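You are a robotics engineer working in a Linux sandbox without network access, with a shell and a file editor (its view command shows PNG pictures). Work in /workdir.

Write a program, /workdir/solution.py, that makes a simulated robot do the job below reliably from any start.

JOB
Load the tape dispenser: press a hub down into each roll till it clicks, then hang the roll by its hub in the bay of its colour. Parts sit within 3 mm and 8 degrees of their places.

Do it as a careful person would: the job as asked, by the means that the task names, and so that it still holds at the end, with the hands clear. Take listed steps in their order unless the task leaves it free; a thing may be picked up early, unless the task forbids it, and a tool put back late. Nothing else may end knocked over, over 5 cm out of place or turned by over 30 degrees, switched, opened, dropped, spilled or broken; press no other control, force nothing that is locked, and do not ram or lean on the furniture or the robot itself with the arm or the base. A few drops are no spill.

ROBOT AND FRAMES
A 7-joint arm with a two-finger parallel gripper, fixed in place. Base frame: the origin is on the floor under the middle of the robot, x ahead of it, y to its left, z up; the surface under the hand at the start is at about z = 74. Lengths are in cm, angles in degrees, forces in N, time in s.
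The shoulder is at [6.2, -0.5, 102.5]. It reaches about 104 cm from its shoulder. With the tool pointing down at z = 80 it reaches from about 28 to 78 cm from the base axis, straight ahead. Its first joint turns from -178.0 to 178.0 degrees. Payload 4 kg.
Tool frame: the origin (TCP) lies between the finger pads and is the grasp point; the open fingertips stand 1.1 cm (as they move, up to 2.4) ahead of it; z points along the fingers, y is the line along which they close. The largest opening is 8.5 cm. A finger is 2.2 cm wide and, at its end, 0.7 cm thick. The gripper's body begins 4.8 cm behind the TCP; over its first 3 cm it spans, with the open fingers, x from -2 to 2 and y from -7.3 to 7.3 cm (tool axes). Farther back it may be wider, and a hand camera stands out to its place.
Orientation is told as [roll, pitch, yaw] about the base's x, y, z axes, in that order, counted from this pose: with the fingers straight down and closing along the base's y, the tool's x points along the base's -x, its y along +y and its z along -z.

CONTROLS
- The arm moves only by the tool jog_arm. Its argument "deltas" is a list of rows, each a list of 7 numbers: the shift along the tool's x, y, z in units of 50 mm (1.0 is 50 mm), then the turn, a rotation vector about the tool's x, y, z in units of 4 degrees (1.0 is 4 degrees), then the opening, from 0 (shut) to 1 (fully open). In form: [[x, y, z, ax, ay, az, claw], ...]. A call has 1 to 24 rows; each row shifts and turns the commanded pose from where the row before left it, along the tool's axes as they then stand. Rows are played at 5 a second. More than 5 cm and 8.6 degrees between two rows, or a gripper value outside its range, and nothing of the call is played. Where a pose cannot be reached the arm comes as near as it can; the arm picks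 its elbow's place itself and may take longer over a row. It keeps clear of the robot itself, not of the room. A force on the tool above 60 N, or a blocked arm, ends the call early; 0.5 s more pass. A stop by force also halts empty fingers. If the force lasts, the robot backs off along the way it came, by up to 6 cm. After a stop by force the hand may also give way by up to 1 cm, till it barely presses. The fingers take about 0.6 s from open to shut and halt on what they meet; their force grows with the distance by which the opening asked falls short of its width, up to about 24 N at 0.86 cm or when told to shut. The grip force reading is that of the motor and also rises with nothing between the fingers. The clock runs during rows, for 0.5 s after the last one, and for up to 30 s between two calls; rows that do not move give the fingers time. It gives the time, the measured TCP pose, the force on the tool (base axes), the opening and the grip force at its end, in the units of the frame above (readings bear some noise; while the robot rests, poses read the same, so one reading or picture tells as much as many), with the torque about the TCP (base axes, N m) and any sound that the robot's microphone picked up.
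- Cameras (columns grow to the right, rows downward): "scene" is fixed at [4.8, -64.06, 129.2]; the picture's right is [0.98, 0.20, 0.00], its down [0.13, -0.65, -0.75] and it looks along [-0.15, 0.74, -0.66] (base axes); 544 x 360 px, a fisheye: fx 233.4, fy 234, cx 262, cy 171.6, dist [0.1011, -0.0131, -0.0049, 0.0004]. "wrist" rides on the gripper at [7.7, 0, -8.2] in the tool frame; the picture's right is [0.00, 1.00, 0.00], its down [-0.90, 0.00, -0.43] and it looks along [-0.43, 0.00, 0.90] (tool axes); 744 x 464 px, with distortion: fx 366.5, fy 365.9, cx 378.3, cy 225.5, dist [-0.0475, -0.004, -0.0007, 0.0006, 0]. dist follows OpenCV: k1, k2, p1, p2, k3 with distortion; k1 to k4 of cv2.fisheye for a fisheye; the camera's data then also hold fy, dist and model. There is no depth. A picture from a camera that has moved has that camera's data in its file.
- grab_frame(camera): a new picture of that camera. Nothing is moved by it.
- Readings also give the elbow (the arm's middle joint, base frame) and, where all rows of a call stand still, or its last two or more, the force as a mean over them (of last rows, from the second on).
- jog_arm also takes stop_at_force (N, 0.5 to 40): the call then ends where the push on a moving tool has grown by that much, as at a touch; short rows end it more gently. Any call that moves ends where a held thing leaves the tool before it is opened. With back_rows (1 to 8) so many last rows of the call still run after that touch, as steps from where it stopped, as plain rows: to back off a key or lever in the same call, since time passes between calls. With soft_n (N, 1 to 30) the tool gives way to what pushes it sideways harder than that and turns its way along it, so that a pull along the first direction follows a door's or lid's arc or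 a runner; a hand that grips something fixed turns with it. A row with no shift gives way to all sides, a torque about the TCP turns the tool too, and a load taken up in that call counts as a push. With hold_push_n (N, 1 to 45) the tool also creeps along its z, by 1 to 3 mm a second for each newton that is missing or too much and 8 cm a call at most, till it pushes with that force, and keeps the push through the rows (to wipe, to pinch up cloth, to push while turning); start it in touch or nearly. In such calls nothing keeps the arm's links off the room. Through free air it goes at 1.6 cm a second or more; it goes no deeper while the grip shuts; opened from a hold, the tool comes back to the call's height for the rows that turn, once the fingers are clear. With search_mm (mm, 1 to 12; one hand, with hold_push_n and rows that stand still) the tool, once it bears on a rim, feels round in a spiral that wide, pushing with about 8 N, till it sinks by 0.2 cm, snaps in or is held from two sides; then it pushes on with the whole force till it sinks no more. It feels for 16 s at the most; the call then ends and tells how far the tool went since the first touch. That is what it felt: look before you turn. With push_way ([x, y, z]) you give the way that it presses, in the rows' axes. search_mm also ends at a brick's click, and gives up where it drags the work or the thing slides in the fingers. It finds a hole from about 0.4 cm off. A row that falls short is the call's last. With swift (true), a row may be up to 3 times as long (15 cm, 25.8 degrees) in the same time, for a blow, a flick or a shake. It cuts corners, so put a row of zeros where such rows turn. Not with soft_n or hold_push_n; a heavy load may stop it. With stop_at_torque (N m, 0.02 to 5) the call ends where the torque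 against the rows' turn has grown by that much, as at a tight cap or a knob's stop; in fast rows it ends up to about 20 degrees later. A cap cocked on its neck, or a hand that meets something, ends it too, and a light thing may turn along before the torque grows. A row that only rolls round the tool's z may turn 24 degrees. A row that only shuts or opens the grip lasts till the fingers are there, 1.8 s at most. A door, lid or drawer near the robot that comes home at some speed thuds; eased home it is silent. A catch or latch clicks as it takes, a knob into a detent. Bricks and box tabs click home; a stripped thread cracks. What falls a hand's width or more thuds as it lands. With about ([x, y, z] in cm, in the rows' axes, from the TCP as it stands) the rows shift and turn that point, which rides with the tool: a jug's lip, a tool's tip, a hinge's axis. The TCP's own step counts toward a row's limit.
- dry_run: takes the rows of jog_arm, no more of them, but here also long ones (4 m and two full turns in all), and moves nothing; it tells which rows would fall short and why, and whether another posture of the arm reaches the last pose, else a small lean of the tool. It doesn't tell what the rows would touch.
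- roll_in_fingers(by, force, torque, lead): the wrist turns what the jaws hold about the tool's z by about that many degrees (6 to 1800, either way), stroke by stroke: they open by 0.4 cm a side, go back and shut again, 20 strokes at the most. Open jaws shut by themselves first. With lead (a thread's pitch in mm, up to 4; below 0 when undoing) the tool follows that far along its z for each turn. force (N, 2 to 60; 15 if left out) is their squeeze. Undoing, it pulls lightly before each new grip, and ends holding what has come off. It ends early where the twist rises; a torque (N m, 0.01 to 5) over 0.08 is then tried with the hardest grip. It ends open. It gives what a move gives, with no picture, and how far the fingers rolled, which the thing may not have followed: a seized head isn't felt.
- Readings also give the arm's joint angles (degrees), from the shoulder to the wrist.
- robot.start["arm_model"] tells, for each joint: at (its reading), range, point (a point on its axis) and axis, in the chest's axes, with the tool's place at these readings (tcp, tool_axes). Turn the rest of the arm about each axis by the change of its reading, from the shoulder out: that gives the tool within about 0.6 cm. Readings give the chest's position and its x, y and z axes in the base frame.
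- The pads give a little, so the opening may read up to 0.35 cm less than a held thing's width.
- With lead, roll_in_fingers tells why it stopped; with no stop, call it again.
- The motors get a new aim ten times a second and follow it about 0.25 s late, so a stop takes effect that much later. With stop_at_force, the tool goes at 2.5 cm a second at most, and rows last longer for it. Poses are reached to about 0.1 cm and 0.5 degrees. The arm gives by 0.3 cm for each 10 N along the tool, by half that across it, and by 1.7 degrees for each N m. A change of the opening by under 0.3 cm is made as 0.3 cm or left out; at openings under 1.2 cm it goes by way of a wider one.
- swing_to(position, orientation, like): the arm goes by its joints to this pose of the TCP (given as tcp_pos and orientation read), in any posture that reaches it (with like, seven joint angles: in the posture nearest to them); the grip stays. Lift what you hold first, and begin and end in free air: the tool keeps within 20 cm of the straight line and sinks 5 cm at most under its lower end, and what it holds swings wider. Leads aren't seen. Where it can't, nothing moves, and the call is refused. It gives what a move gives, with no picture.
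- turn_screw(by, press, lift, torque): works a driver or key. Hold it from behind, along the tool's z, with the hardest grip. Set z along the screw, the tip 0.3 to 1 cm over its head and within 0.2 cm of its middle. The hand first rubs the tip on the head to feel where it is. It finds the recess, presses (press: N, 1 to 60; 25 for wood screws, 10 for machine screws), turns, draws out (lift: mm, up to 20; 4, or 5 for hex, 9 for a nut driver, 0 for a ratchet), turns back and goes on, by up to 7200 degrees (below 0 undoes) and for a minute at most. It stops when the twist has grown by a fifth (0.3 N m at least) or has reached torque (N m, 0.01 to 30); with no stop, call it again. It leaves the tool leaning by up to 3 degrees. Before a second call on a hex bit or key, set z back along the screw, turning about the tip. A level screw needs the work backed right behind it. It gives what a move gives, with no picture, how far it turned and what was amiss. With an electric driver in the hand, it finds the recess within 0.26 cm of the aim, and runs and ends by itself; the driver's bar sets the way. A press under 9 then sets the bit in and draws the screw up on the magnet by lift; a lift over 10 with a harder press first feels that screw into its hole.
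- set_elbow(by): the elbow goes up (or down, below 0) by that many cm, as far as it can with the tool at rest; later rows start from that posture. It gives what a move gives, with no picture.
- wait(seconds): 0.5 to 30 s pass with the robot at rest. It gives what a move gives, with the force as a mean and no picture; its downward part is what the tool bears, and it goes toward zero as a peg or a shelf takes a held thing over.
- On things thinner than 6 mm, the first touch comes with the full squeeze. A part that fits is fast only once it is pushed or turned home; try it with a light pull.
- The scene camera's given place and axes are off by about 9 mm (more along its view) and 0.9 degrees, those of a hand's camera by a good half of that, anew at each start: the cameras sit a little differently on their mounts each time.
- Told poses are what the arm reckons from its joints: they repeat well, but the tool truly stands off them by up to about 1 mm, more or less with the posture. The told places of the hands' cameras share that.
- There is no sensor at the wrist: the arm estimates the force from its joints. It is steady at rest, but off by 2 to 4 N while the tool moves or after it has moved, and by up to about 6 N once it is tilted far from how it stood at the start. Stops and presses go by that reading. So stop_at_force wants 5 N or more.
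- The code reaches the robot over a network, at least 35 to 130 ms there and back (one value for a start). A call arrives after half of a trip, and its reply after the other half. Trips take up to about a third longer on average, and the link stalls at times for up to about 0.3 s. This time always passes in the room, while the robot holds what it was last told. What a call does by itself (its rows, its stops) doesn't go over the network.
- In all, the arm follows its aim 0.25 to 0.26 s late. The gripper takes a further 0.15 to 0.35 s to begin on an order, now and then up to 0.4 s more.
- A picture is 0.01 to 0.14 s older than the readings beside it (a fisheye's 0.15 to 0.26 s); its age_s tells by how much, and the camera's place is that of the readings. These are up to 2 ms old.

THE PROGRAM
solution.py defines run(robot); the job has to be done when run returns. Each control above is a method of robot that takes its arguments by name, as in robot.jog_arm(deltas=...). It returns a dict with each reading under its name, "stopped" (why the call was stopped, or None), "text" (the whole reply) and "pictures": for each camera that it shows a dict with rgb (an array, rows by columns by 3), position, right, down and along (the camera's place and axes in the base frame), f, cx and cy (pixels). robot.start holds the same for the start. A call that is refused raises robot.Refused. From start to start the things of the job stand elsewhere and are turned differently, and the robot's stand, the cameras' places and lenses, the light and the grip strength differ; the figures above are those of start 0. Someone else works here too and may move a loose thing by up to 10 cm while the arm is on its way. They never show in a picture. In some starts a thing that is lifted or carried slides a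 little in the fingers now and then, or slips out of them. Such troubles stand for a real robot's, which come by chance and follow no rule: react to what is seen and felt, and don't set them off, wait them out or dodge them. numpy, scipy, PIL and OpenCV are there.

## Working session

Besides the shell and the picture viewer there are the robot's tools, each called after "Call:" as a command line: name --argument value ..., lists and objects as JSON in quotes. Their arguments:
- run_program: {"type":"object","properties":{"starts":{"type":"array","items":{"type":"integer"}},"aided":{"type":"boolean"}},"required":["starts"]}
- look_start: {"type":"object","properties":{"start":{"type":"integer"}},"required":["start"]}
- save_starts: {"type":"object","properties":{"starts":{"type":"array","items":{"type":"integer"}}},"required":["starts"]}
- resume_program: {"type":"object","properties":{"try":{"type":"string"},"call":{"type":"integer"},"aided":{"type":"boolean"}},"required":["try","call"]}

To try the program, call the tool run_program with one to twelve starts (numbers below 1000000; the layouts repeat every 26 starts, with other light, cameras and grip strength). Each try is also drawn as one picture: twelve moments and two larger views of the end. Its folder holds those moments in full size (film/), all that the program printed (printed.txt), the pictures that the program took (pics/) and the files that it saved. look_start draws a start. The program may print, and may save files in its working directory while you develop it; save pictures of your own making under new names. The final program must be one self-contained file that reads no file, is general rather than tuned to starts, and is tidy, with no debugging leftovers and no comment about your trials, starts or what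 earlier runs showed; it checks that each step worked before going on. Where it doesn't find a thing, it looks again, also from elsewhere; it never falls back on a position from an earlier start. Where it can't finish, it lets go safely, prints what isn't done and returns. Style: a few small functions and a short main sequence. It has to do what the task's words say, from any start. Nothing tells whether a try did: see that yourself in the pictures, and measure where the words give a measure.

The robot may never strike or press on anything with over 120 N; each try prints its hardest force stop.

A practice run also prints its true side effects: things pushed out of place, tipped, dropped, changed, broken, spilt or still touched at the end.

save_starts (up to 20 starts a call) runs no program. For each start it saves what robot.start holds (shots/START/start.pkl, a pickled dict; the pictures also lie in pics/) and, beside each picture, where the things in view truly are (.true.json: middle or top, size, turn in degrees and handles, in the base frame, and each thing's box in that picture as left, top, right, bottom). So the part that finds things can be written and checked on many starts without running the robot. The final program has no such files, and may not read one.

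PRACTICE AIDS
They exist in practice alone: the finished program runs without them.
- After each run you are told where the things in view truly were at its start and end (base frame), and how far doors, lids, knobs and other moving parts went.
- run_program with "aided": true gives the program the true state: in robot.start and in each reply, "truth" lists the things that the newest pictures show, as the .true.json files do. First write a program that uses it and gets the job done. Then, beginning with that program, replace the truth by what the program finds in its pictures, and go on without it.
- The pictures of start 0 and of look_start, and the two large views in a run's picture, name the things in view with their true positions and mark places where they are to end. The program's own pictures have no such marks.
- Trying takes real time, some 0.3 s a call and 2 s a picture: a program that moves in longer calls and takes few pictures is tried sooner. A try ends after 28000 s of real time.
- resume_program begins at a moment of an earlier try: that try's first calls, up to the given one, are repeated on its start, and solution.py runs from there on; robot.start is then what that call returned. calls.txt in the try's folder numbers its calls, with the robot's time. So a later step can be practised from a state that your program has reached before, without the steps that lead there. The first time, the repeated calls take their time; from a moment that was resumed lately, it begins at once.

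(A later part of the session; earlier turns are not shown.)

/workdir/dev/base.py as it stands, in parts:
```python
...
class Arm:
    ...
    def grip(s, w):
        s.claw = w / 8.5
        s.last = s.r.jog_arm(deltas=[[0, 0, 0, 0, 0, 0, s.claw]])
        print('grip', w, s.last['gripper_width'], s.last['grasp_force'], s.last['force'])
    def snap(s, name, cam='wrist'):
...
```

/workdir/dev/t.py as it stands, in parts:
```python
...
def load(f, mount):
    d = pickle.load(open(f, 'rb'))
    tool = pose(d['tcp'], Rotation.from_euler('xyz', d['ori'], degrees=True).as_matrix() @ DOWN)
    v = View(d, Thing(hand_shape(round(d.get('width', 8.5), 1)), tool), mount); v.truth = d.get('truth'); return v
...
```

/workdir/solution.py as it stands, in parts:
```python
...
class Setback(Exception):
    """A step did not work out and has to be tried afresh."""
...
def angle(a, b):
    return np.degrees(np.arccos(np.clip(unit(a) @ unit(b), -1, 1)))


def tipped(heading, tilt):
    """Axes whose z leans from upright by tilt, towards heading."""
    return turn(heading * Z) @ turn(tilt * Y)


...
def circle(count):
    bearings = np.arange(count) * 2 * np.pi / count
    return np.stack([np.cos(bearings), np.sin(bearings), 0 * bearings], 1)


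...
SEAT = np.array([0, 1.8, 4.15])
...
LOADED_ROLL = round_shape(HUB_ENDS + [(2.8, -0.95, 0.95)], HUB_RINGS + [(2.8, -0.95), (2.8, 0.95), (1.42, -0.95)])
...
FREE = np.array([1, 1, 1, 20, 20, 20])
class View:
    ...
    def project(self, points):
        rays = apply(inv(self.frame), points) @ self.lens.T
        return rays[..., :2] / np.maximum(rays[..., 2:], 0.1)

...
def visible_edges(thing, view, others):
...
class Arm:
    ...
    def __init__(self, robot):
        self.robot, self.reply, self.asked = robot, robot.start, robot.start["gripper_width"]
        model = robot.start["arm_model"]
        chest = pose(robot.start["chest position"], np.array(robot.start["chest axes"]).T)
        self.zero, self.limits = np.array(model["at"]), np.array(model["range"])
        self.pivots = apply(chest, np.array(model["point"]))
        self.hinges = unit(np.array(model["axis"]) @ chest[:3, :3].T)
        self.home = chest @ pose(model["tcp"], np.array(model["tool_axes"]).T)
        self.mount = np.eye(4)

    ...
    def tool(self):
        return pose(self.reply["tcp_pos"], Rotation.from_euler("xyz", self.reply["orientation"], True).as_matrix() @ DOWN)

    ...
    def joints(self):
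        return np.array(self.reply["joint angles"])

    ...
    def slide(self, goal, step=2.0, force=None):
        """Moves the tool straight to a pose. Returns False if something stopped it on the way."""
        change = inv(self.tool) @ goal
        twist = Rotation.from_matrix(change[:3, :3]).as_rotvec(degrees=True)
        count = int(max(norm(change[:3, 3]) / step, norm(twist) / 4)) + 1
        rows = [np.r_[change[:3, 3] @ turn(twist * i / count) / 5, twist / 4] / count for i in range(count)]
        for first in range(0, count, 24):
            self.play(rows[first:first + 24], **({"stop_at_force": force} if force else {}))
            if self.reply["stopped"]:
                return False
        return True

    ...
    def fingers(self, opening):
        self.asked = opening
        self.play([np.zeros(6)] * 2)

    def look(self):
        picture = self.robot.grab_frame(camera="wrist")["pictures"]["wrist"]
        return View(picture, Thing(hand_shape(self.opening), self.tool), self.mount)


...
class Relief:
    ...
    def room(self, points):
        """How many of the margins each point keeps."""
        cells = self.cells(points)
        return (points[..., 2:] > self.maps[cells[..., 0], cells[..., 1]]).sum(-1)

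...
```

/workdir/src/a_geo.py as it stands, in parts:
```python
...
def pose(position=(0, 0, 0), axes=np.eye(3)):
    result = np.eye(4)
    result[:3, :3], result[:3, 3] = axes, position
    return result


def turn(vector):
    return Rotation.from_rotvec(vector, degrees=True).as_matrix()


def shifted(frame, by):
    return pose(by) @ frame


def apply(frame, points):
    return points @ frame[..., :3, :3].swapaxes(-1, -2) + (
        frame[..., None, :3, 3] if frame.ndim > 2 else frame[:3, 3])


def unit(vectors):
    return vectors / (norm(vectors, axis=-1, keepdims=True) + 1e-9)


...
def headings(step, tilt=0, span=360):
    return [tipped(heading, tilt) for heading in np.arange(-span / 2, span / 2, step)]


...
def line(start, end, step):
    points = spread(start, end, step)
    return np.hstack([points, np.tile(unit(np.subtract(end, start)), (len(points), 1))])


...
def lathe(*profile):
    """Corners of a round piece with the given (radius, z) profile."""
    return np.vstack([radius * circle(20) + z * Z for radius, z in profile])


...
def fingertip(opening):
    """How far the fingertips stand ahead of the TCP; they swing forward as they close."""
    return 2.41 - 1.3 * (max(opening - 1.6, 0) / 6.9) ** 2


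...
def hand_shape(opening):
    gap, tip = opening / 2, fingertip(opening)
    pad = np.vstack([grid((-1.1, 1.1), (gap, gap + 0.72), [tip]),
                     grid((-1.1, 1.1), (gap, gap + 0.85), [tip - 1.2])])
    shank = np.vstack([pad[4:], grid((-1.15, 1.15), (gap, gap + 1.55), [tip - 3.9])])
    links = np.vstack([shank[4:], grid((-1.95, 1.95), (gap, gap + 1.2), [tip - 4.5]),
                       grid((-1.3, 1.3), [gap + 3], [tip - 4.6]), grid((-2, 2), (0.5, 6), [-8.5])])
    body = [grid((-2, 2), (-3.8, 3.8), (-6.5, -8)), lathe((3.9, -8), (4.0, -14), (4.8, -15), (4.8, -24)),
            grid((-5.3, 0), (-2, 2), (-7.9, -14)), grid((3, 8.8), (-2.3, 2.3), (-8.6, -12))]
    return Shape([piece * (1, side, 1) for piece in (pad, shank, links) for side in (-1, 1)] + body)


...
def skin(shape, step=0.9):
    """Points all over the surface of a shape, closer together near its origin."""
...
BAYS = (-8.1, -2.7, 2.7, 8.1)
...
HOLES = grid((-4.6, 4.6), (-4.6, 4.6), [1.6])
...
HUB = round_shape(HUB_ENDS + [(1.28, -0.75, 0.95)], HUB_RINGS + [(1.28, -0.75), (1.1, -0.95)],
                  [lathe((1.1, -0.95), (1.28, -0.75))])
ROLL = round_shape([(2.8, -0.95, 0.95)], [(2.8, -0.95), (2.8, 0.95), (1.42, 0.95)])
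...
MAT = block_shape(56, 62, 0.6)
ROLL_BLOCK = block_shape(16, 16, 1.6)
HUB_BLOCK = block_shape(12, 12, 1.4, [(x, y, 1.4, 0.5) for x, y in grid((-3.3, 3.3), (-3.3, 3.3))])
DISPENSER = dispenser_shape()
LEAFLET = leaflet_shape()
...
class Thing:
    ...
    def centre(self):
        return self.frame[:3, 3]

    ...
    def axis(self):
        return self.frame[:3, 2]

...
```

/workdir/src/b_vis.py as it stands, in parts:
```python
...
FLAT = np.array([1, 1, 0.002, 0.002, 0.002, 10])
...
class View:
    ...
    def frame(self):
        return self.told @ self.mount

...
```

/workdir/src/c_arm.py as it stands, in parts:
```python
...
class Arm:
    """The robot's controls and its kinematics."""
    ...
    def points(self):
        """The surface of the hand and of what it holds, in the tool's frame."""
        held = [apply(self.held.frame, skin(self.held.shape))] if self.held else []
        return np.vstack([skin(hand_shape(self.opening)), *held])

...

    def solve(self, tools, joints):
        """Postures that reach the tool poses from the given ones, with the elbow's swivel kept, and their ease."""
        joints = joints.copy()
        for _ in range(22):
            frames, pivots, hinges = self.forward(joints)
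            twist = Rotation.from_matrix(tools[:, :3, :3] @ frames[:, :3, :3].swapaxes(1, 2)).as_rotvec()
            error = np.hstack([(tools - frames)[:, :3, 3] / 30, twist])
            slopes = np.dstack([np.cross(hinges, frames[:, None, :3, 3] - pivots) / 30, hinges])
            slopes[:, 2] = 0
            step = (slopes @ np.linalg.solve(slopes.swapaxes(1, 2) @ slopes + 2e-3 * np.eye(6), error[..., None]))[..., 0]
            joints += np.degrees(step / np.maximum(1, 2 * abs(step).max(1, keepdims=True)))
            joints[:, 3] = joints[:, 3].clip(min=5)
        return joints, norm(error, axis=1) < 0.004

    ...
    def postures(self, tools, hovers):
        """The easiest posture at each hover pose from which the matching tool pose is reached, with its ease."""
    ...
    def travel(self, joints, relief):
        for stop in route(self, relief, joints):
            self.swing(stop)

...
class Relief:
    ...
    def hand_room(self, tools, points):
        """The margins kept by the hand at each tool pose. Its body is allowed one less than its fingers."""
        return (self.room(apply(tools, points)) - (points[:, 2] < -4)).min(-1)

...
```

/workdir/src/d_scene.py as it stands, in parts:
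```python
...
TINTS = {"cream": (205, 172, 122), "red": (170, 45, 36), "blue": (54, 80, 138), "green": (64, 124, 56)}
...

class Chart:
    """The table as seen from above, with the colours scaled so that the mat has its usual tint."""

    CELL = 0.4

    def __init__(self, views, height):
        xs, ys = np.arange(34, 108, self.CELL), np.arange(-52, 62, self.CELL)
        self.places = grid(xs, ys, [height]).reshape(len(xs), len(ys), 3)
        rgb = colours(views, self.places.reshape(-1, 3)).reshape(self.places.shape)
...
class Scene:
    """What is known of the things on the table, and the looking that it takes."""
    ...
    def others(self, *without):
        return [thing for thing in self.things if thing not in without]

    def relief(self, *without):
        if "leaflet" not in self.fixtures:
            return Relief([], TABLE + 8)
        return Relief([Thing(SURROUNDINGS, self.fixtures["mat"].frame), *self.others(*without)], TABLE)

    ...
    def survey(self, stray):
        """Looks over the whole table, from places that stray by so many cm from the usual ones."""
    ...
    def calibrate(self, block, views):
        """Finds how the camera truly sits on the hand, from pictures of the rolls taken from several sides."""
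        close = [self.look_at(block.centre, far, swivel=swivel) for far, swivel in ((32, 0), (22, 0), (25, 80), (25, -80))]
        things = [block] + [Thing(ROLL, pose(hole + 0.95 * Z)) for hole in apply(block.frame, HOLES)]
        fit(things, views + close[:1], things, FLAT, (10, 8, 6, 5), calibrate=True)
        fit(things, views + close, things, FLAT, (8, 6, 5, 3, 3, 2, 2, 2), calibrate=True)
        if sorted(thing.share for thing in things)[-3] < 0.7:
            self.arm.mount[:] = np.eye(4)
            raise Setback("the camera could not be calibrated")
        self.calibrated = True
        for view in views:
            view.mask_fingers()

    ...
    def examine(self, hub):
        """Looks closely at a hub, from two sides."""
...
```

```bash
cd /workdir && python - <<'EOF'
s=open('src/d_scene.py').read()
s=s.replace('''        things = [block] + [Thing(ROLL, pose(hole + 0.95 * Z)) for hole in apply(block.frame, HOLES)]
        fit(things, views + close[:1], things, FLAT, (10, 8, 6, 5), calibrate=True)
        fit(things, views + close, things, FLAT, (8, 6, 5, 3, 3, 2, 2, 2), calibrate=True)
''','''        fit([block], views + close, rolls_on(block), FLAT, (24, 20, 20, 16, 12, 10, 8, 6, 5), calibrate=True)
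        things = [block, *rolls_on(block)]
        fit(things, views + close, things, FLAT, (8, 6, 5, 3, 3, 2, 2, 2), calibrate=True)
''')
s=s.replace('''class Chart:''','''def rolls_on(block):
    return [Thing(ROLL, pose(hole + 0.95 * Z)) for hole in apply(block.frame, HOLES)]


class Chart:''')
open('src/d_scene.py','w').write(s)
s=open('src/a_geo.py').read()
s=s.replace("(4.8, -15), (4.8, -24)),","(4.8, -15), (4.8, -24)),\n            lathe((5.5, -24), (5.5, -35)),")
open('src/a_geo.py','w').write(s)
EOF
cat > src/e_plan.py <<'EOF'
# ---------------------------------------------------------------- choosing grips

HOVER = 7.0
SPINS = np.array([pose(axes=axes) for axes in headings(10)])
ROOM_MERIT = np.array([-np.inf, -2.5, 0, 1, 1.5, 1.7, 1.7, 1.7])


def grip(lean, across, depth, width, height):
    """A thing's pose in the tool frame.

    Its axis leans from the back of the hand towards the camera. The point at that height on its
    axis lies across from the middle of the pads and by depth behind the fingertips.
    """
    axes = turn((180 - lean) * Y)
    return pose((across, 0, fingertip(width) - depth) - height * axes[:, 2], axes)


class Handling:
    """How one kind of thing is taken: its width, the opening of the fingers, and the grips to choose from."""

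    def __init__(self, width, opening, grips):
        self.width, self.opening, self.grips = width, opening, np.array(grips)
        self.points = np.vstack([skin(hand_shape(width)), skin(hand_shape(opening))])


BY_FLANGE = Handling(3.1, 4.3, [grip(lean, -across * np.clip(lean / 20, -1, 1), 0.6, 3.1, 1.1)
                                for lean in range(-40, 81, 10) for across in (0.45, 0.15)])
BY_RIM = Handling(5.6, 7.0, [grip(lean, 0, 1.0, 5.6, 1.1 * abs(np.sin(np.radians(lean))) + np.cos(np.radians(lean)) - 0.55)
                             for lean in (-50, -40, 40, 50, 60, 70, 80)])
ON_FLANGE = Handling(1.6, 1.6, [grip(lean, -1.1 * np.sign(lean), 0, 1.6, 1.25) for lean in (-20, -10, 10, 20, 30, 40)])


def raised(tools, by):
    """The tool poses lifted as steeply as the fingers can go without moving sideways along their closing line."""
    closing, result = tools[..., :3, 1], tools.copy()
    result[..., :3, 3] += by * unit(Z - closing * closing[..., 2:])
    return result


class Choice:
    """The best way to put the hand on a thing that is, or is to be, in one of the frames, for each of the grips."""

    def __init__(self, arm, relief, frames, grips, points, bonus=0):
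        tools = np.array(frames)[None, :, None] @ SPINS @ inv(grips)[:, None, None]
        merit, joints = np.full(tools.shape[:3], -np.inf), np.zeros(tools.shape[:3] + (7,))
        fit = (tools[..., 2, 2] < -0.1) & (abs(tools[..., 2, 1]) < 0.45) & arm.may_reach(tools)
        merit[fit] = ROOM_MERIT[[relief.hand_room(np.array([t, raised(t, 2)]), points).min() for t in tools[fit]]]
        fit = np.isfinite(merit)
        if fit.any():
            joints[fit], ease = arm.postures(tools[fit], raised(tools[fit], HOVER))
            merit[fit] += ease - 3 * abs(tools[fit][:, 2, 1]) - 0.8 * tools[fit][:, 2, 0] ** 2
        merit = merit + np.reshape(bonus, (-1, 1))
        best = np.arange(len(grips)), *np.unravel_index(merit.reshape(len(grips), -1).argmax(1), merit.shape[1:])
        self.merit, self.tool, self.joints, self.target = merit[best], tools[best], joints[best], best[1]
EOF
python - <<'EOF'
s=open('/workdir/src/c_arm.py').read()
s=s.replace('''    def solve(self''','''    def may_reach(self, tools):
        """A quick test whether the wrist would be within the arm's length of the shoulder."""
        wrist = (tools @ inv(self.home) @ np.r_[self.pivots[5], 1])[..., :3]
        return norm(wrist - self.pivots[1], axis=-1) < norm(np.diff(self.pivots[1:6:2], axis=0), axis=1).sum() + 1

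    def solve(self''')
open('/workdir/src/c_arm.py','w').write(s)
EOF
cat > dev/q1.py <<'EOF'
exec(open('dev/t.py').read())
np.set_printoptions(legacy='1.25')
SH={'roll block':ROLL_BLOCK,'mat':MAT,'leaflet':LEAFLET,'hub block':HUB_BLOCK,'dispenser':DISPENSER}
class R: pass
def mk(d):
    r=R(); r.start=pickle.load(open(f"shots/{int(d.split('start')[1])%26}/start.pkl",'rb')); arm=Arm(r); sc=Scene(arm)
    f,ro,h=pickle.load(open(f'{d}/scene.pk','rb'))
    sc.fixtures={k:Thing(SH[k],v) for k,v in f.items()}; sc.rolls={k:Thing(ROLL,v) for k,v in ro.items()}; sc.hubs=[Thing(HUB,v) for v in h]; sc.bays=dict(zip(TINTS,BAYS))
    return arm,sc
def gam(g): return int(round(np.degrees(np.arctan2(g[0,2],-g[2,2]))))
if __name__=='__main__':
  for d in sorted(glob.glob('runs/00[78]_start*')):
    arm,sc=mk(d); t0=time.time(); G=BY_FLANGE.grips
    places={}
    for k,roll in sc.rolls.items():
        places[k]=Choice(arm,sc.relief(roll),[shifted(roll.frame,1.0*Z)],G,BY_FLANGE.points)
    print(d[-3:],'place',round(time.time()-t0,1),{k:[gam(g) for g,m in zip(G[::2],c.merit[::2]) if m>0] for k,c in places.items()} if d[-1] in '39' else '')
    for h in sc.hubs:
        c=Choice(arm,sc.relief(h),[h.frame],G,BY_FLANGE.points)
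        print('    hub',h.centre.round(),h.axis.round(1),'pick',{gam(g):round(max(m),1) for g,m in zip(G[::2],c.merit.reshape(-1,2)) if max(m)>-9},{k:(gam(G[(c.merit+p.merit).argmax()]),round((c.merit+p.merit).max(),1)) for k,p in places.items()})
EOF
python dev/p7.py | grep -A1 -E "^(109|11|12)" | cut -c1-200 | head -30; python dev/q1.py
```

```text
109 16.0 {'roll block': 0.91, 'mat': 0.63, 'leaflet': 0.65, 'hub block': 0.6, 'dispenser': 0.72} [-0.12 -0.11] 0.0
    [-8.1, -2.7, 2.7, 8.1] [0.19, 0.1, 0.14, 0.19] [(0.74, 0.4), (0.74, 0.4), (0.69, 0.3), (0.51, 0.3)]
111 17.0 {'roll block': 0.91, 'mat': 0.71, 'leaflet': 0.62, 'hub block': 0.93, 'dispenser': 0.68} [0.06 0.04] 0.3
    [-8.1, -2.7, 2.7, 8.1] [0.1, 0.07, 0.11, 0.11] [(0.76, 0.2), (0.6, 0.1), (0.55, 0.3), (0.46, 0.4)]
114 16.5 {'roll block': 0.87, 'mat': 0.77, 'leaflet': 0.64, 'hub block': 0.73, 'dispenser': 0.61} [ 0.12 -0.02] -0.5
    [-8.1, -2.7, 2.7, 8.1] [0.07, 0.06, 0.12, 0.06] [(0.73, 0.2), (0.68, 0.2), (0.57, 0.3), (0.43, 0.5), (0.43, 49.0), (0.41, 60.0)]
116 16.1 {'roll block': 0.95, 'mat': 0.78, 'leaflet': 0.81, 'hub block': 0.94, 'dispenser': 0.73} [-0.04  0.03] 0.1
    [-8.1, -2.7, 2.7, 8.1] [0.08, 0.07, 0.07, 0.09] [(0.82, 0.2), (0.8, 0.2), (0.74, 0.1), (0.72, 0.2), (0.44, 23.6)]
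120 18.3 {'roll block': 0.95, 'mat': 0.74, 'leaflet': 0.81, 'hub block': 0.92, 'dispenser': 0.78} [-0.03 -0.04] -0.1
    [-8.1, -2.7, 2.7, 8.1] [0.07, 0.06, 0.06, 0.06] [(0.82, 0.1), (0.81, 0.1), (0.74, 0.2), (0.7, 0.2), (0.43, 23.4)]
121 17.5 {'roll block': 0.91, 'mat': 0.87, 'leaflet': 0.8, 'hub block': 0.87, 'dispenser': 0.7} [ 0.01 -0.01] 0.2
    [-8.1, -2.7, 2.7, 8.1] [0.06, 0.06, 0.09, 0.08] [(0.83, 0.2), (0.78, 0.2), (0.69, 0.1), (0.58, 0.1)]
125 15.9 {'roll block': 0.91, 'mat': 0.87, 'leaflet': 0.84, 'hub block': 0.85, 'dispenser': 0.79} [ 0.01 -0.04] 0.2
    [-8.1, -2.7, 2.7, 8.1] [0.05, 0.06, 0.06, 0.07] [(0.71, 0.1), (0.65, 0.2), (0.58, 0.1), (0.54, 0.1)]
128 15.2 {'roll block': 0.93, 'mat': 0.92, 'leaflet': 0.83, 'hub block': 0.9, 'dispenser': 0.72} [-0.04  0.06] -0.4
    [-8.1, -2.7, 2.7, 8.1] [0.06, 0.11, 0.1, 0.06] [(0.81, 0.2), (0.74, 0.2), (0.61, 0.1), (0.49, 0.2)]
129 15.6 {'roll block': 0.93, 'mat': 0.76, 'leaflet': 0.68, 'hub block': 0.86, 'dispenser': 0.79} [0.02 0.  ] -0.4
    [-8.1, -2.7, 2.7, 8.1] [0.06, 0.06, 0.07, 0.08] [(0.82, 0.2), (0.67, 0.1), (0.61, 0.0), (0.47, 0.0)]
rt3 place 5.1 {'cream': [-40, -30, -20, -10, 0, 10, 20, 30, 40, 50, 60, 70, 80], 'red': [-40, -30, -20, -10, 0, 10, 20, 30, 40, 50, 60, 70, 80], 'blue': [-40, -30, -20, -10, 0, 10, 20, 30, 40, 50, 60, 70, 80], 'green': [-40, -30, -20, -10, 0, 10, 20, 30, 40, 50, 60, 70, 80]}
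    hub [ 48. -10.  76.] [0.6 0.8 0.2] pick {-40: 1.1, -30: -1.6, -20: 2.4, -10: 2.1, 0: 1.7, 10: 2.1, 20: 2.4, 30: 2.6, 40: 2.8, 50: 1.2, 60: 2.3, 70: 2.4, 80: 2.5} {'cream': (30, 5.6), 'red': (30, 5.6), 'blue': (30, 5.6), 'green': (30, 5.6)}
    hub [ 51. -19.  76.] [ 0.2 -1.   0.2] pick {-20: 1.2, 20: 1.2, 80: 0.5} {'cream': (20, 4.4), 'red': (20, 4.3), 'blue': (20, 4.4), 'green': (-20, 4.3)}
    hub [ 62. -27.  75.] [-0.6 -0.8  0.1] pick {-40: 2.3, -30: 2.6, -20: 2.5, -10: 2.4, 0: 2.3, 10: 2.4, 20: 2.5, 30: 2.6, 40: 2.8, 50: 2.9, 60: 2.3, 70: 2.4, 80: 2.5} {'cream': (20, 5.6), 'red': (40, 5.6), 'blue': (20, 5.6), 'green': (40, 5.6)}
    hub [59. -7. 76.] [0.5 0.9 0. ] pick {-40: 2.6, -30: 2.0, -20: 1.1, 20: 1.1, 30: 2.0, 40: 2.6, 50: 2.9, 60: 1.2} {'cream': (40, 5.4), 'red': (50, 5.5), 'blue': (40, 5.4), 'green': (50, 5.5)}
    hub [59. 18. 76.] [ 1.  -0.   0.1] pick {60: 2.0, 70: 2.1} {'cream': (70, 4.6), 'red': (60, 4.5), 'blue': (70, 4.6), 'green': (70, 4.5)}
104 place 3.9 
    hub [ 78. -11.  76.] [-0.3  0.9  0.2] pick {-20: 2.5, -10: 2.4, 0: 2.3, 10: 2.4, 20: 2.5, 30: 2.6} {'cream': (30, 5.6), 'red': (20, 5.6), 'blue': (30, 5.6), 'green': (20, 5.6)}
    hub [ 59. -15.  76.] [-1.  -0.   0.2] pick {-40: 1.0, -30: 0.6, -20: 0.2, -10: 1.3, 0: 1.7, 10: 1.7, 20: 1.8, 30: 0.4, 40: 0.9, 50: 2.0, 60: 2.2, 70: 2.3, 80: 2.9} {'cream': (80, 5.3), 'red': (80, 5.2), 'blue': (80, 5.3), 'green': (80, 5.2)}
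    hub [79.  1. 76.] [1.  0.  0.2] pick {} {'cream': (-40, -inf), 'red': (-40, -inf), 'blue': (-40, -inf), 'green': (-40, -inf)}
    hub [63. -2. 76.] [ 0.5 -0.9  0.1] pick {30: 1.3, 60: 1.3, 70: 1.4, 80: 1.0} {'cream': (30, 4.3), 'red': (30, 4.2), 'blue': (30, 4.2), 'green': (30, 4.2)}
105 place 4.0 
    hub [ 57. -14.  76.] [-1.   0.1  0.2] pick {-40: 0.8, -30: 0.3, -10: 0.8, 0: 1.0, 10: 0.7, 20: 1.2, 30: 0.2, 40: 0.7, 50: 1.0, 60: 2.1, 70: 2.3, 80: 2.8} {'cream': (80, 5.2), 'red': (80, 5.2), 'blue': (80, 5.3), 'green': (80, 5.1)}
    hub [ 70. -12.  77.] [-0. -0.  1.] pick {-40: 2.6, -30: 2.7, -20: 2.9, -10: 3.0, 0: 3.0, 10: 3.0, 20: 2.9, 30: 2.7, 40: 2.6, 50: 2.5, 60: 2.5, 70: 2.4, 80: 2.4} {'cream': (10, 6.1), 'red': (0, 6.2), 'blue': (10, 6.1), 'green': (0, 6.2)}
    hub [ 76. -29.  75.] [-1.  -0.   0.2] pick {-40: 1.0, -30: 0.9, -20: 2.5, -10: 2.4, 0: 2.3, 10: 2.3, 20: 2.4, 30: 2.6, 40: 1.8, 50: 1.2, 60: 2.4, 70: 2.4, 80: 1.6} {'cream': (30, 5.6), 'red': (-20, 5.6), 'blue': (-20, 5.6), 'green': (-20, 5.6)}
    hub [ 60. -31.  75.] [1.  0.1 0.1] pick {60: 0.8, 70: 2.4, 80: 2.5} {'cream': (70, 4.9), 'red': (70, 4.8), 'blue': (70, 4.9), 'green': (80, 4.8)}
106 place 4.7 
    hub [ 71. -12.  76.] [ 0.9 -0.5  0.2] pick {70: 0.3, 80: 2.5} {'cream': (80, 4.9), 'red': (80, 4.8), 'blue': (80, 4.9), 'green': (80, 4.8)}
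    hub [54. -5. 76.] [ 0.2 -1.   0.2] pick {-40: 1.1, -30: 0.9, -20: 2.4, -10: 2.0, 0: 1.4, 10: 2.0, 20: 2.4, 30: 2.6, 40: 1.1, 50: 1.2, 60: 2.3, 70: 2.4, 80: 2.5} {'cream': (30, 5.6), 'red': (30, 5.6), 'blue': (30, 5.6), 'green': (30, 5.6)}
    hub [ 65. -18.  77.] [-0.  0.  1.] pick {-40: 2.6, -30: 2.7, -20: 2.9, -10: 3.0, 0: 3.0, 10: 3.0, 20: 2.9, 30: 2.7, 40: 2.6, 50: 2.5, 60: 2.3, 70: 2.3, 80: 2.3} {'cream': (0, 6.2), 'red': (0, 6.2), 'blue': (0, 6.2), 'green': (0, 6.2)}
    hub [ 55. -15.  76.] [1.  0.2 0.1] pick {} {'cream': (-40, -inf), 'red': (-40, -inf), 'blue': (-40, -inf), 'green': (-40, -inf)}
109 place 3.8 {'cream': [-40, -30, -20, 20, 30, 40, 50, 60, 70, 80], 'red': [-40, -30, -20, -10, 0, 10, 20, 30, 40, 50, 60, 70, 80], 'blue': [-40, -30, -20, -10, 10, 20, 30, 40, 50, 60, 70, 80], 'green': [-40, -30, -20, -10, 0, 10, 20, 30, 40, 50, 60, 70, 80]}
    hub [72. -1. 76.] [-0.8  0.5  0.2] pick {-30: 2.1, -20: 2.5, -10: 2.4, 0: 2.3, 10: 2.3, 20: 2.4, 30: 2.5, 40: 2.2, 70: -2.1, 80: -0.0} {'cream': (-20, 5.6), 'red': (-20, 5.6), 'blue': (-20, 5.6), 'green': (-20, 5.6)}
    hub [60. -3. 78.] [-0.  0.  1.] pick {-40: 2.6, -30: 2.8, -20: 2.9, -10: 3.0, 0: 3.0, 10: 3.0, 20: 2.9, 30: 2.8, 40: 2.6, 50: 2.5, 60: 2.5, 70: 2.4, 80: 2.3} {'cream': (20, 6.0), 'red': (10, 6.1), 'blue': (10, 6.1), 'green': (0, 6.2)}
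    hub [ 70. -16.  76.] [-0.1  1.   0.2] pick {-40: 1.1, -30: -1.6, -20: 2.5, -10: 2.4, 0: 2.3, 10: 2.4, 20: 2.5, 30: 2.6, 40: -1.4, 50: 1.2, 60: 2.3, 70: 2.4, 80: 2.5} {'cream': (30, 5.6), 'red': (20, 5.6), 'blue': (20, 5.6), 'green': (20, 5.6)}
    hub [ 56. -22.  75.] [ 0.5 -0.8  0.2] pick {-40: 1.6, 40: 1.6, 50: 2.8, 60: 3.1, 70: 2.5, 80: 3.0} {'cream': (80, 5.4), 'red': (60, 5.6), 'blue': (60, 5.6), 'green': (60, 5.7)}
111 place 4.9 
    hub [ 66. -12.  76.] [-1.  -0.   0.2] pick {-10: 2.2, 0: 2.1, 10: 2.1, 20: 2.3} {'cream': (20, 5.4), 'red': (20, 5.4), 'blue': (20, 5.4), 'green': (20, 5.4)}
    hub [ 49. -10.  76.] [ 0.4 -0.9  0.2] pick {20: 1.9, 80: -2.2} {'cream': (20, 5.0), 'red': (20, 5.0), 'blue': (20, 5.0), 'green': (20, 5.0)}
    hub [ 47. -29.  76.] [0.5 0.9 0.1] pick {-40: 1.1, -30: 1.7, -20: 2.5, -10: 2.4, 0: 2.2, 10: 2.4, 20: 2.5, 30: 2.6, 40: 1.8, 50: 1.2, 60: 2.3, 70: 2.4, 80: 3.0} {'cream': (20, 5.6), 'red': (20, 5.6), 'blue': (20, 5.6), 'green': (-20, 5.6)}
    hub [ 66. -18.  76.] [ 1.  -0.   0.1] pick {70: 2.1, 80: 2.5} {'cream': (80, 4.9), 'red': (80, 4.8), 'blue': (80, 4.9), 'green': (80, 4.8)}
114 place 3.3 
    hub [53. -4. 76.] [0.5 0.8 0.2] pick {-40: 1.1, -30: 2.6, -20: 2.0, -10: 1.1, 10: 1.1, 20: 2.0, 30: 2.6, 40: 2.8, 50: 1.2, 60: 2.3, 70: 2.4, 80: 2.5} {'cream': (30, 5.6), 'red': (-30, 5.5), 'blue': (30, 5.5), 'green': (30, 5.5)}
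    hub [67. -3. 77.] [-0.  0.  1.] pick {-40: 2.6, -30: 2.7, -20: 2.9, -10: 3.0, 0: 3.0, 10: 3.0, 20: 2.9, 30: 2.7, 40: 2.6, 50: 2.5, 60: 2.3, 70: 2.4, 80: 2.3} {'cream': (20, 6.0), 'red': (-10, 6.1), 'blue': (-10, 6.1), 'green': (0, 6.2)}
    hub [ 61. -14.  76.] [-0.9 -0.3  0.2] pick {-40: 1.0, -30: -1.6, -10: 1.9, 0: 2.3, 10: 2.3, 20: 2.4, 30: -1.7, 40: 1.0, 50: 1.2, 60: 0.8, 70: 1.4, 80: 1.5} {'cream': (20, 5.5), 'red': (20, 5.5), 'blue': (20, 5.5), 'green': (0, 5.5)}
    hub [ 70. -16.  75.] [0.3 0.9 0.1] pick {-30: 1.7, -20: 0.8, 20: 0.8, 30: 2.0, 70: -1.1, 80: 1.5} {'cream': (30, 5.0), 'red': (30, 5.0), 'blue': (30, 5.0), 'green': (30, 4.9)}
    hub [97. 37. 76.] [-0.9 -0.4  0.1] pick {-30: 2.3, -20: 2.2, -10: 2.4, 0: 2.4, 10: 2.3, 20: 2.2, 30: 2.3} {'cream': (30, 5.3), 'red': (-10, 5.6), 'blue': (-10, 5.6), 'green': (-10, 5.6)}
    hub [74. 57. 75.] [-1.  -0.2  0.2] pick {-40: 2.9, -30: 2.7, -20: 2.5, -10: 2.4, 0: 2.3, 10: 2.4, 20: 2.5, 30: 2.7, 40: 2.9, 50: 2.2} {'cream': (30, 5.7), 'red': (40, 5.7), 'blue': (40, 5.7), 'green': (40, 5.7)}
116 place 5.0 
    hub [ 76. -22.  76.] [0.1 1.  0.2] pick {-40: 0.3, 20: 1.5, 40: 0.3, 50: 0.6, 60: 1.6, 70: 0.9, 80: 2.0} {'cream': (20, 4.6), 'red': (20, 4.6), 'blue': (20, 4.6), 'green': (20, 4.6)}
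    hub [ 59. -21.  76.] [-0.6 -0.8  0.2] pick {-40: 1.0, -20: -1.7, -10: 2.4, 0: 2.3, 10: 2.4, 20: 2.5, 40: 1.0, 50: -1.3, 60: 0.9, 70: 1.0, 80: 1.0} {'cream': (20, 5.6), 'red': (20, 5.6), 'blue': (20, 5.6), 'green': (20, 5.6)}
    hub [ 74. -32.  75.] [-0.2  1.   0.2] pick {-30: 1.7, -20: 2.5, -10: 2.4, 0: 2.3, 10: 2.4, 20: 2.5, 30: 2.6, 70: -1.3} {'cream': (30, 5.6), 'red': (30, 5.6), 'blue': (30, 5.6), 'green': (30, 5.6)}
    hub [ 66. -30.  76.] [-0.9 -0.3  0.2] pick {-10: 2.4, 0: 2.3, 10: 2.3, 20: 2.5, 60: 0.4, 70: -0.3} {'cream': (20, 5.6), 'red': (20, 5.5), 'blue': (20, 5.6), 'green': (20, 5.5)}
    hub [73.  1. 76.] [1.  0.  0.2] pick {} {'cream': (-40, -inf), 'red': (-40, -inf), 'blue': (-40, -inf), 'green': (-40, -inf)}
120 place 4.9 
    hub [ 52. -23.  76.] [-0.6 -0.8  0.2] pick {-40: 1.1, -30: -1.6, -10: 2.4, 0: 2.3, 10: 2.4, 20: 2.5, 30: -1.6, 40: 1.1, 50: 1.2, 60: 2.3, 70: 2.4, 80: 2.5} {'cream': (20, 5.6), 'red': (20, 5.6), 'blue': (20, 5.6), 'green': (20, 5.6)}
    hub [ 63. -14.  76.] [-0.  -1.   0.2] pick {-20: 1.5, -10: 1.3, 10: 1.3, 20: 2.3} {'cream': (20, 5.4), 'red': (20, 5.4), 'blue': (20, 5.4), 'green': (20, 5.3)}
    hub [ 54. -30.  76.] [1.  0.3 0.2] pick {50: 0.8, 60: 2.3, 70: 2.4, 80: 2.5} {'cream': (70, 4.9), 'red': (60, 4.9), 'blue': (70, 4.9), 'green': (70, 4.8)}
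    hub [ 65. -36.  75.] [ 0.6 -0.8  0.1] pick {80: 0.7} {'cream': (80, 3.1), 'red': (80, 3.0), 'blue': (80, 3.0), 'green': (80, 3.0)}
    hub [61.  9. 76.] [1.  0.  0.1] pick {60: 1.9} {'cream': (60, 4.4), 'red': (60, 4.4), 'blue': (60, 4.4), 'green': (60, 4.2)}
121 place 4.1 
    hub [ 62. -11.  77.] [-0. -0.  1.] pick {-40: 2.6, -30: 2.8, -20: 2.9, -10: 3.0, 0: 3.0, 10: 3.0, 20: 2.9, 30: 2.8, 40: 2.6, 50: 2.5, 60: 2.3, 70: 2.4, 80: 2.3} {'cream': (10, 6.1), 'red': (0, 6.2), 'blue': (0, 6.2), 'green': (0, 6.2)}
    hub [ 77. -15.  76.] [ 0.7 -0.7  0.2] pick {80: 2.0} {'cream': (80, 4.4), 'red': (80, 4.3), 'blue': (80, 4.4), 'green': (80, 4.3)}
    hub [ 70. -22.  76.] [-0.1  1.   0.2] pick {-20: 2.0, -10: 2.4, 0: 2.3, 10: 2.4, 20: 2.5} {'cream': (20, 5.6), 'red': (20, 5.6), 'blue': (20, 5.6), 'green': (20, 5.6)}
    hub [ 54. -33.  75.] [0.9 0.3 0.2] pick {50: 1.0, 60: 2.4, 70: 2.5, 80: 2.5} {'cream': (70, 4.9), 'red': (70, 4.9), 'blue': (70, 4.9), 'green': (80, 4.8)}
125 place 3.7 
    hub [70. -0. 76.] [0.9 0.4 0.2] pick {} {'cream': (-40, -inf), 'red': (-40, -inf), 'blue': (-40, -inf), 'green': (-40, -inf)}
    hub [ 71. -26.  75.] [-0.5 -0.9  0.1] pick {-40: 2.5, -30: 2.1, -20: 1.4, 20: 1.5, 30: 2.1, 40: 2.5, 50: 2.8, 60: 3.0, 70: 3.1, 80: 2.5} {'cream': (70, 5.6), 'red': (70, 5.5), 'blue': (70, 5.6), 'green': (60, 5.6)}
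    hub [ 59. -19.  75.] [-0.3 -0.9  0.2] pick {-40: 1.7, -30: 2.7, -20: 2.5, -10: 2.3, 0: 2.2, 10: 2.3, 20: 2.5, 30: 2.7, 40: 2.8, 50: 2.9, 60: 1.4, 70: 2.5, 80: 2.5} {'cream': (30, 5.7), 'red': (20, 5.6), 'blue': (-30, 5.6), 'green': (50, 5.7)}
    hub [ 60. -14.  76.] [-1.   0.1  0.1] pick {-40: 0.7, -30: 0.2, -20: 1.2, -10: 1.5, 10: 1.5, 20: 1.5, 30: 1.4, 40: 0.6, 50: 1.0, 60: 2.0, 70: 2.2, 80: 2.3} {'cream': (70, 4.7), 'red': (10, 4.7), 'blue': (70, 4.7), 'green': (10, 4.7)}
128 place 3.2 
    hub [60. -6. 76.] [0.2 1.  0.2] pick {-40: 1.5, -30: 2.1, -20: 2.5, -10: 2.2, 0: 1.8, 10: 2.2, 20: 2.5, 30: 2.1, 40: 1.5, 60: -1.6, 70: -1.5, 80: 0.3} {'cream': (20, 5.6), 'red': (20, 5.6), 'blue': (20, 5.6), 'green': (20, 5.6)}
    hub [78. -6. 76.] [-0.7 -0.7  0.2] pick {-20: 2.4, -10: 2.3, 0: 2.3, 10: 2.3, 20: 2.4, 30: 2.6} {'cream': (30, 5.6), 'red': (30, 5.6), 'blue': (30, 5.5), 'green': (30, 5.5)}
    hub [ 73. -27.  75.] [-0.6  0.8  0.2] pick {-40: 1.0, -30: 2.1, -20: 2.5, -10: 2.4, 0: 2.4, 10: 2.3, 20: 2.4, 30: 2.6, 40: 1.0, 50: 1.2, 60: 2.4, 70: 2.5, 80: 2.1} {'cream': (30, 5.6), 'red': (-20, 5.6), 'blue': (-20, 5.6), 'green': (-20, 5.6)}
    hub [ 67. -23.  75.] [-0.8 -0.5  0.2] pick {-40: -1.4, -30: 1.7, -20: 2.5, -10: 2.3, 0: 2.3, 10: 2.3, 20: 2.5, 30: 1.7, 40: -1.4, 50: 1.2, 60: 2.3, 70: 2.4, 80: 2.5} {'cream': (20, 5.6), 'red': (20, 5.6), 'blue': (20, 5.6), 'green': (20, 5.6)}
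129 place 4.6 {'cream': [-40, -30, -20, -10, 0, 10, 20, 30, 40, 50, 60, 70, 80], 'red': [-40, -30, -20, -10, 0, 10, 20, 30, 40, 50, 60, 70, 80], 'blue': [-40, -30, -20, -10, 0, 10, 20, 30, 40, 50, 60, 70, 80], 'green': [-40, -30, -20, -10, 0, 10, 20, 30, 40, 50, 60, 70, 80]}
    hub [ 68. -15.  76.] [0.3 0.9 0.2] pick {-40: 1.1, -30: 2.1, -20: 1.8, 20: 1.8, 30: 2.6, 40: -1.4, 50: 2.2, 60: 2.4, 70: 2.4, 80: 3.0} {'cream': (30, 5.5), 'red': (30, 5.5), 'blue': (30, 5.5), 'green': (30, 5.5)}
    hub [55. -0. 76.] [-0.3 -0.9  0.2] pick {-20: 2.0, -10: 2.3, 0: 2.3, 10: 2.4, 20: 2.5} {'cream': (20, 5.6), 'red': (20, 5.6), 'blue': (20, 5.6), 'green': (20, 5.6)}
    hub [65. -5. 76.] [-0.3 -0.9  0.2] pick {-30: 1.7, -20: 2.5, -10: 2.4, 0: 2.3, 10: 2.4, 20: 2.5, 30: 1.7} {'cream': (20, 5.6), 'red': (20, 5.6), 'blue': (20, 5.6), 'green': (-20, 5.6)}
    hub [ 69. -23.  75.] [ 0.2 -1.   0.1] pick {50: 1.6, 60: 2.6, 70: 2.1, 80: 2.5} {'cream': (80, 4.9), 'red': (60, 5.1), 'blue': (60, 5.1), 'green': (60, 5.1)}
```

```bash
cd /workdir && sed -i 's/- 0.8 \* tools\[fit\]\[:, 2, 0\] \*\* 2/- 1.3 * tools[fit][:, 2, 0] ** 4/' src/e_plan.py && python - <<'EOF'
s=open('/workdir/src/d_scene.py').read()
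s+='''
    def confirm(self, thing, view, others=(), freedom=FLAT):
        """Corrects a thing's pose by one more picture, or finds that it has been moved."""
        found = best_fit([Thing(thing.shape, thing.frame)], [view], [*others, *self.others(thing)], freedom, (6, 4, 3, 2, 2))
        if found.share < 0.5:
            raise Setback("a thing is no longer where it was")
        thing.frame = found.frame
'''
open('/workdir/src/d_scene.py','w').write(s)
EOF
cat > src/f_job.py <<'EOF'
# ---------------------------------------------------------------- the job

def lower(arm, tool, force=8):
    """Comes down to a tool pose, feeling for the last part of the way. Returns by how much it fell short."""
    for height, step in ((3.2, 1.0), (3.0, 0.2), (1.4, 0.2), (0, 0.15)):
        if not arm.slide(raised(tool, height), step, force):
            break
    return arm.tool[2, 3] - tool[2, 3]


def take(scene, thing, handling, choice, index):
    arm, before = scene.arm, thing.frame
    arm.fingers(handling.opening)
    arm.travel(choice.joints[index], scene.relief())
    scene.confirm(thing, arm.look())
    tool = thing.frame @ inv(before) @ choice.tool[index]
    if lower(arm, tool) > 0.3:
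        raise Setback("the fingers met something")
    arm.fingers(handling.width - 1.1)
    arm.held = Thing(thing.shape, handling.grips[index])
    arm.slide(raised(arm.tool, HOVER), 0.8)
    if abs(arm.opening - handling.width + 0.15) > 0.4:
        raise Setback("the grip missed")


def locate_held(scene, view):
    """Measures how the held thing sits in the fingers, and returns it as it stands in the room."""
    arm = scene.arm
    found = best_fit([Thing(arm.held.shape, arm.tool @ arm.held.frame)], [view], [view.hand], FREE, (14, 10, 6, 4, 3, 2, 2))
    if found.share < 0.4:
        raise Setback("the held thing is not where it should be")
    arm.held.frame = inv(arm.tool) @ found.frame
    return found


def aligned(tool, held, goal):
    """The pose nearest to the tool's that brings what it holds to the goal, in any spin about its axis."""
    axis = (tool @ held)[:3, 2]
    axes = turn(unit(np.cross(axis, goal[:3, 2])) * angle(axis, goal[:3, 2])) @ tool[:3, :3]
    return pose(goal[:3, 3] - axes @ held[:3, 3], axes)


def let_go(arm, handling):
    arm.fingers(handling.opening)
    arm.held = None
    arm.slide(raised(arm.tool, HOVER), 1.0)


def insert_hub(scene, hub, roll):
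    arm = scene.arm
    scene.examine(hub)
    picks = Choice(arm, scene.relief(hub), [hub.frame], BY_FLANGE.grips, BY_FLANGE.points)
    places = Choice(arm, scene.relief(roll), [shifted(roll.frame, Z)], BY_FLANGE.grips, BY_FLANGE.points)
    index = (picks.merit + places.merit).argmax()
    if not np.isfinite(picks.merit[index] + places.merit[index]):
        raise Setback("no grip")
    take(scene, hub, BY_FLANGE, picks, index)
    scene.hubs.remove(hub)
    arm.travel(places.joints[index], scene.relief())
    view = arm.look()
    scene.confirm(roll, view, [locate_held(scene, view)])
    tool = aligned(arm.tool, arm.held.frame, roll.frame)
    lowest = apply(tool, BY_FLANGE.points[BY_FLANGE.points[:, 2] > 0])[:, 2].min()
    short = lower(arm, shifted(tool, (roll.centre[2] + 0.95 + 0.2 - lowest) * Z))
    let_go(arm, BY_FLANGE)
    roll.shape = LOADED_ROLL


def press_hub(scene, roll):
    arm = scene.arm
    choice = Choice(arm, scene.relief(roll), [roll.frame], ON_FLANGE.grips, ON_FLANGE.points)
    index = choice.merit.argmax()
    arm.fingers(ON_FLANGE.opening)
    arm.travel(choice.joints[index], scene.relief())
    arm.look()
    tool = choice.tool[index]
    lower(arm, tool, 6)
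    for force in (6, 6, 6, 6, 6):
        arm.slide(shifted(arm.tool, -1.2 * Z), 0.1, force)
    arm.slide(raised(tool, HOVER), 1.0)
    arm.look()


def hang_roll(scene, name):
    arm, roll, dispenser = scene.arm, scene.rolls[name], scene.fixtures["dispenser"]
    seats = [pose(SEAT + scene.bays[name] * X, tipped(heading, 90)) for heading in (0, 180)]
    picks = Choice(arm, scene.relief(roll), [roll.frame], BY_RIM.grips, BY_RIM.points)
    places = Choice(arm, scene.relief(roll), dispenser.frame @ seats, BY_RIM.grips, BY_RIM.points, bonus=(1, 0))
    index = (picks.merit + places.merit).argmax()
    if not np.isfinite(picks.merit[index] + places.merit[index]):
        raise Setback("no grip")
    take(scene, roll, BY_RIM, picks, index)
    del scene.rolls[name]
    arm.travel(places.joints[index], scene.relief())
    view = arm.look()
    scene.confirm(dispenser, view, [locate_held(scene, view)])
    roll.frame = dispenser.frame @ seats[places.target[index]]
    short = lower(arm, aligned(arm.tool, arm.held.frame, roll.frame))
    let_go(arm, BY_RIM)
    scene.rolls[name] = roll
    arm.look()


def run(robot):
    scene = Scene(Arm(robot))
    scene.survey(0)
    for name in ("cream", "blue", "red", "green"):
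        insert_hub(scene, scene.hubs[0], scene.rolls[name])
        press_hub(scene, scene.rolls[name])
    for name in ("green", "red", "blue", "cream"):
        hang_roll(scene, name)
EOF
cat > dev/dbg.py <<'EOF'

# ---- debugging wrappers (not part of the final program)
import pickle, time, traceback
np.set_printoptions(suppress=True, linewidth=200, precision=2, legacy='1.25')
LOG = open('log.txt', 'w'); STATE = dict(n=0, t=0, truth=None, view=None)
def log(*a): print(f"[{STATE['t']:.0f}]", *a, file=LOG, flush=True)
class Spy:
    def __init__(self, robot): self._r = robot; self.start = robot.start; self.Refused = robot.Refused; self.calls = 0
    def __getattr__(self, name):
        def call(**k):
            r = getattr(self._r, name)(**k); self.calls += 1; STATE['t'] = r.get('time', STATE['t'])
            if name == 'grab_frame':
                STATE['truth'] = r.get('truth'); STATE['pic'] = r['pictures'][k['camera']]
            elif name == 'jog_arm' or r['stopped']:
                extra = {a: b for a, b in r.items() if a not in ('time', 'tcp_pos', 'orientation', 'force', 'moment', 'gripper_width', 'grasp_force', 'joint angles', 'elbow', 'chest position', 'chest axes', 'text', 'pictures', 'truth') and b}
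                log(f'  #{self.calls}', name[:3], len(k.get('deltas', [])), k.get('stop_at_force', ''), r['tcp_pos'], 'F', r['force'], 'w', r['gripper_width'], extra or '')
            return r
        return call
_look = Arm.look
def look(self):
    v = _look(self); v.n = STATE['n']; STATE['n'] += 1; v.truth = STATE['truth']
    d = dict(STATE['pic']); d.update(truth=v.truth, tcp=self.reply['tcp_pos'], ori=self.reply['orientation'], width=self.opening, mount=self.mount.copy())
    d['rgb'] = cv2.imencode('.png', d['rgb'])[1]
    pickle.dump(d, open(f'v{v.n:03}.pk', 'wb')); log('look', v.n, f'#{self.robot.calls}', self.joints.round()); return v
Arm.look = look
NAMES = {id(s): n for n, s in globals().items() if isinstance(s, Shape)}
_best_fit = best_fit
def best_fit(guesses, views, others, *a, **k):
    first = guesses[0].frame.copy() if guesses else None
    t = _best_fit(guesses, views, others, *a, **k); v = views[-1]; STATE['k'] = STATE.get('k', 0) + 1
    near = [np.array(u['centre']) for u in (v.truth or []) if 'centre' in u]
    log('fit', NAMES[id(t.shape)], 'view', v.n, f'share {t.share:.2f}', t.centre, t.axis, 'moved', t.centre - first[:3, 3], f'{angle(t.axis, first[:3, 2]):.1f}', ('err', min((t.centre - p for p in near), key=norm)) if near else '')
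    if len(views) < 3:
        im = np.ascontiguousarray(v.image.clip(0, 255).astype(np.uint8)[..., ::-1])
        for p in v.project(visible_edges(t, v, others)[0]): cv2.circle(im, tuple(np.round(p * 16).astype(int)), 9, (255, 0, 255), -1, cv2.LINE_AA, 4)
        cv2.putText(im, f'{NAMES[id(t.shape)]} {t.share:.2f}', (4, 40), 0, .6, (0, 255, 255), 1)
        cv2.imwrite(f"f{v.n:03}_{STATE['k']}.jpg", im)
    return t
def traced(name):
    f = globals()[name]
    def g(*a, **k):
        log('>', name, *[x for x in a if isinstance(x, (str, int, float, np.integer))])
        r = f(*a, **k)
        if isinstance(r, (float, bool)): log('<', name, round(r, 2))
        return r
    globals()[name] = g
for _n in ('insert_hub', 'press_hub', 'hang_roll', 'take', 'lower', 'let_go', 'put_back', 'set_aside', 'recover', 'relay', 'check'):
    if _n in globals(): traced(_n)
_init = Setback.__init__
def init(self, *a): _init(self, *a); log('SETBACK', *a)
Setback.__init__ = init
_choice = Choice.__init__
def choice(self, arm, relief, frames, grips, *a, **k):
    _choice(self, arm, relief, frames, grips, *a, **k)
    log('choice', ' '.join(f"{np.degrees(np.arctan2(g[0, 2], -g[2, 2])):.0f}:{m:.1f}" for g, m in zip(grips, self.merit) if m > -99))
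Choice.__init__ = choice
_run = run
def run(robot):
    try: _run(Spy(robot))
    except Exception as e:
        log(traceback.format_exc()); print('EXC', repr(e))
EOF
cat > mk.sh <<'EOF'
#!/bin/bash
cd /workdir; if [ "$1" = final ]; then cat src/*.py > solution.py; else cat src/*.py dev/dbg.py "$@" > solution.py; fi; python -c "import solution" 
EOF
chmod +x mk.sh; cat src/*.py dev/dbg.py > solution.py; python -m py_compile solution.py; sed -i 's/python -c "import solution" /python -m py_compile solution.py/' mk.sh; sed -i 's/^NAMES = .*/NAMES = {id(s): n for n, s in list(globals().items()) if isinstance(s, Shape)}/' dev/dbg.py; ./mk.sh
```

```text
(no output)
```

Call:
run_program --starts '[105]' --aided true

```text
start 105: the program ran to its end; ended at 96 s after 39 calls; force stops 0; side effects: none; picture: runs/009_start105/film.png
truly, at the start (base frame, cm): tape dispenser middle [68.3, 0.6, 77.1], turned -172.0 degrees; cream tape roll middle [72.2, 33.3, 77.1], turned -91.0 degrees; red tape roll middle [63.0, 33.5, 77.1], turned -91.0 degrees; blue tape roll middle [72.0, 24.1, 77.1], turned -91.0 degrees; green tape roll middle [62.8, 24.3, 77.1], turned -91.0 degrees; tape hub middle [57.3, -14.4, 75.9], turned -55.0 degrees; tape hub middle [59.8, -31.1, 75.3], turned -126.0 degrees; tape hub middle [70.1, -12.5, 77.2], turned -91.0 degrees; tape hub middle [76.2, -29.2, 75.3], turned -47.0 degrees; hub block middle [66.7, -15.7, 75.3], turned -91.0 degrees; green craft board middle [75.1, 6.1, 74.3], turned -91.0 degrees; roll block middle [67.5, 28.8, 75.4], turned -91.0 degrees; dispenser leaflet middle [92.7, 5.8, 87.9], turned -91.0 degrees
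truly, at the end (base frame, cm): tape dispenser middle [68.3, 0.6, 77.1], turned -172.0 degrees; cream tape roll middle [72.2, 33.3, 77.1], turned -91.0 degrees; red tape roll middle [63.0, 33.5, 77.1], turned -91.0 degrees; blue tape roll middle [72.0, 24.1, 77.1], turned -91.0 degrees; green tape roll middle [62.8, 24.3, 77.1], turned -91.0 degrees; tape hub middle [57.3, -14.4, 75.9], turned -55.0 degrees; tape hub middle [59.8, -31.1, 75.3], turned -126.0 degrees; tape hub middle [77.8, 15.4, 76.1], turned 111.0 degrees; tape hub middle [76.2, -29.2, 75.3], turned -47.0 degrees; roll block middle [67.5, 28.8, 75.4], turned -91.0 degrees; green craft board middle [75.1, 6.1, 74.3], turned -91.0 degrees; dispenser leaflet middle [92.7, 5.8, 87.9], turned -91.0 degrees; yellow t-shirt middle [75.3, 58.0, 77.5], its own corners (two of the hem, then the upper outer ends) [[67.2, 58.5, 74.2], [74.8, 60.3, 74.1], [76.9, 48.2, 74.1], [69.2, 65.3, 74.3]], the middle of its top edge [84.4, 52.8, 74.2], 17% lying open; hub block middle [66.7, -15.7, 75.3], turned -91.0 degrees
EXC Setback('a move was stopped: the held thing left the tool; the commanded pose is now the measured one')
```

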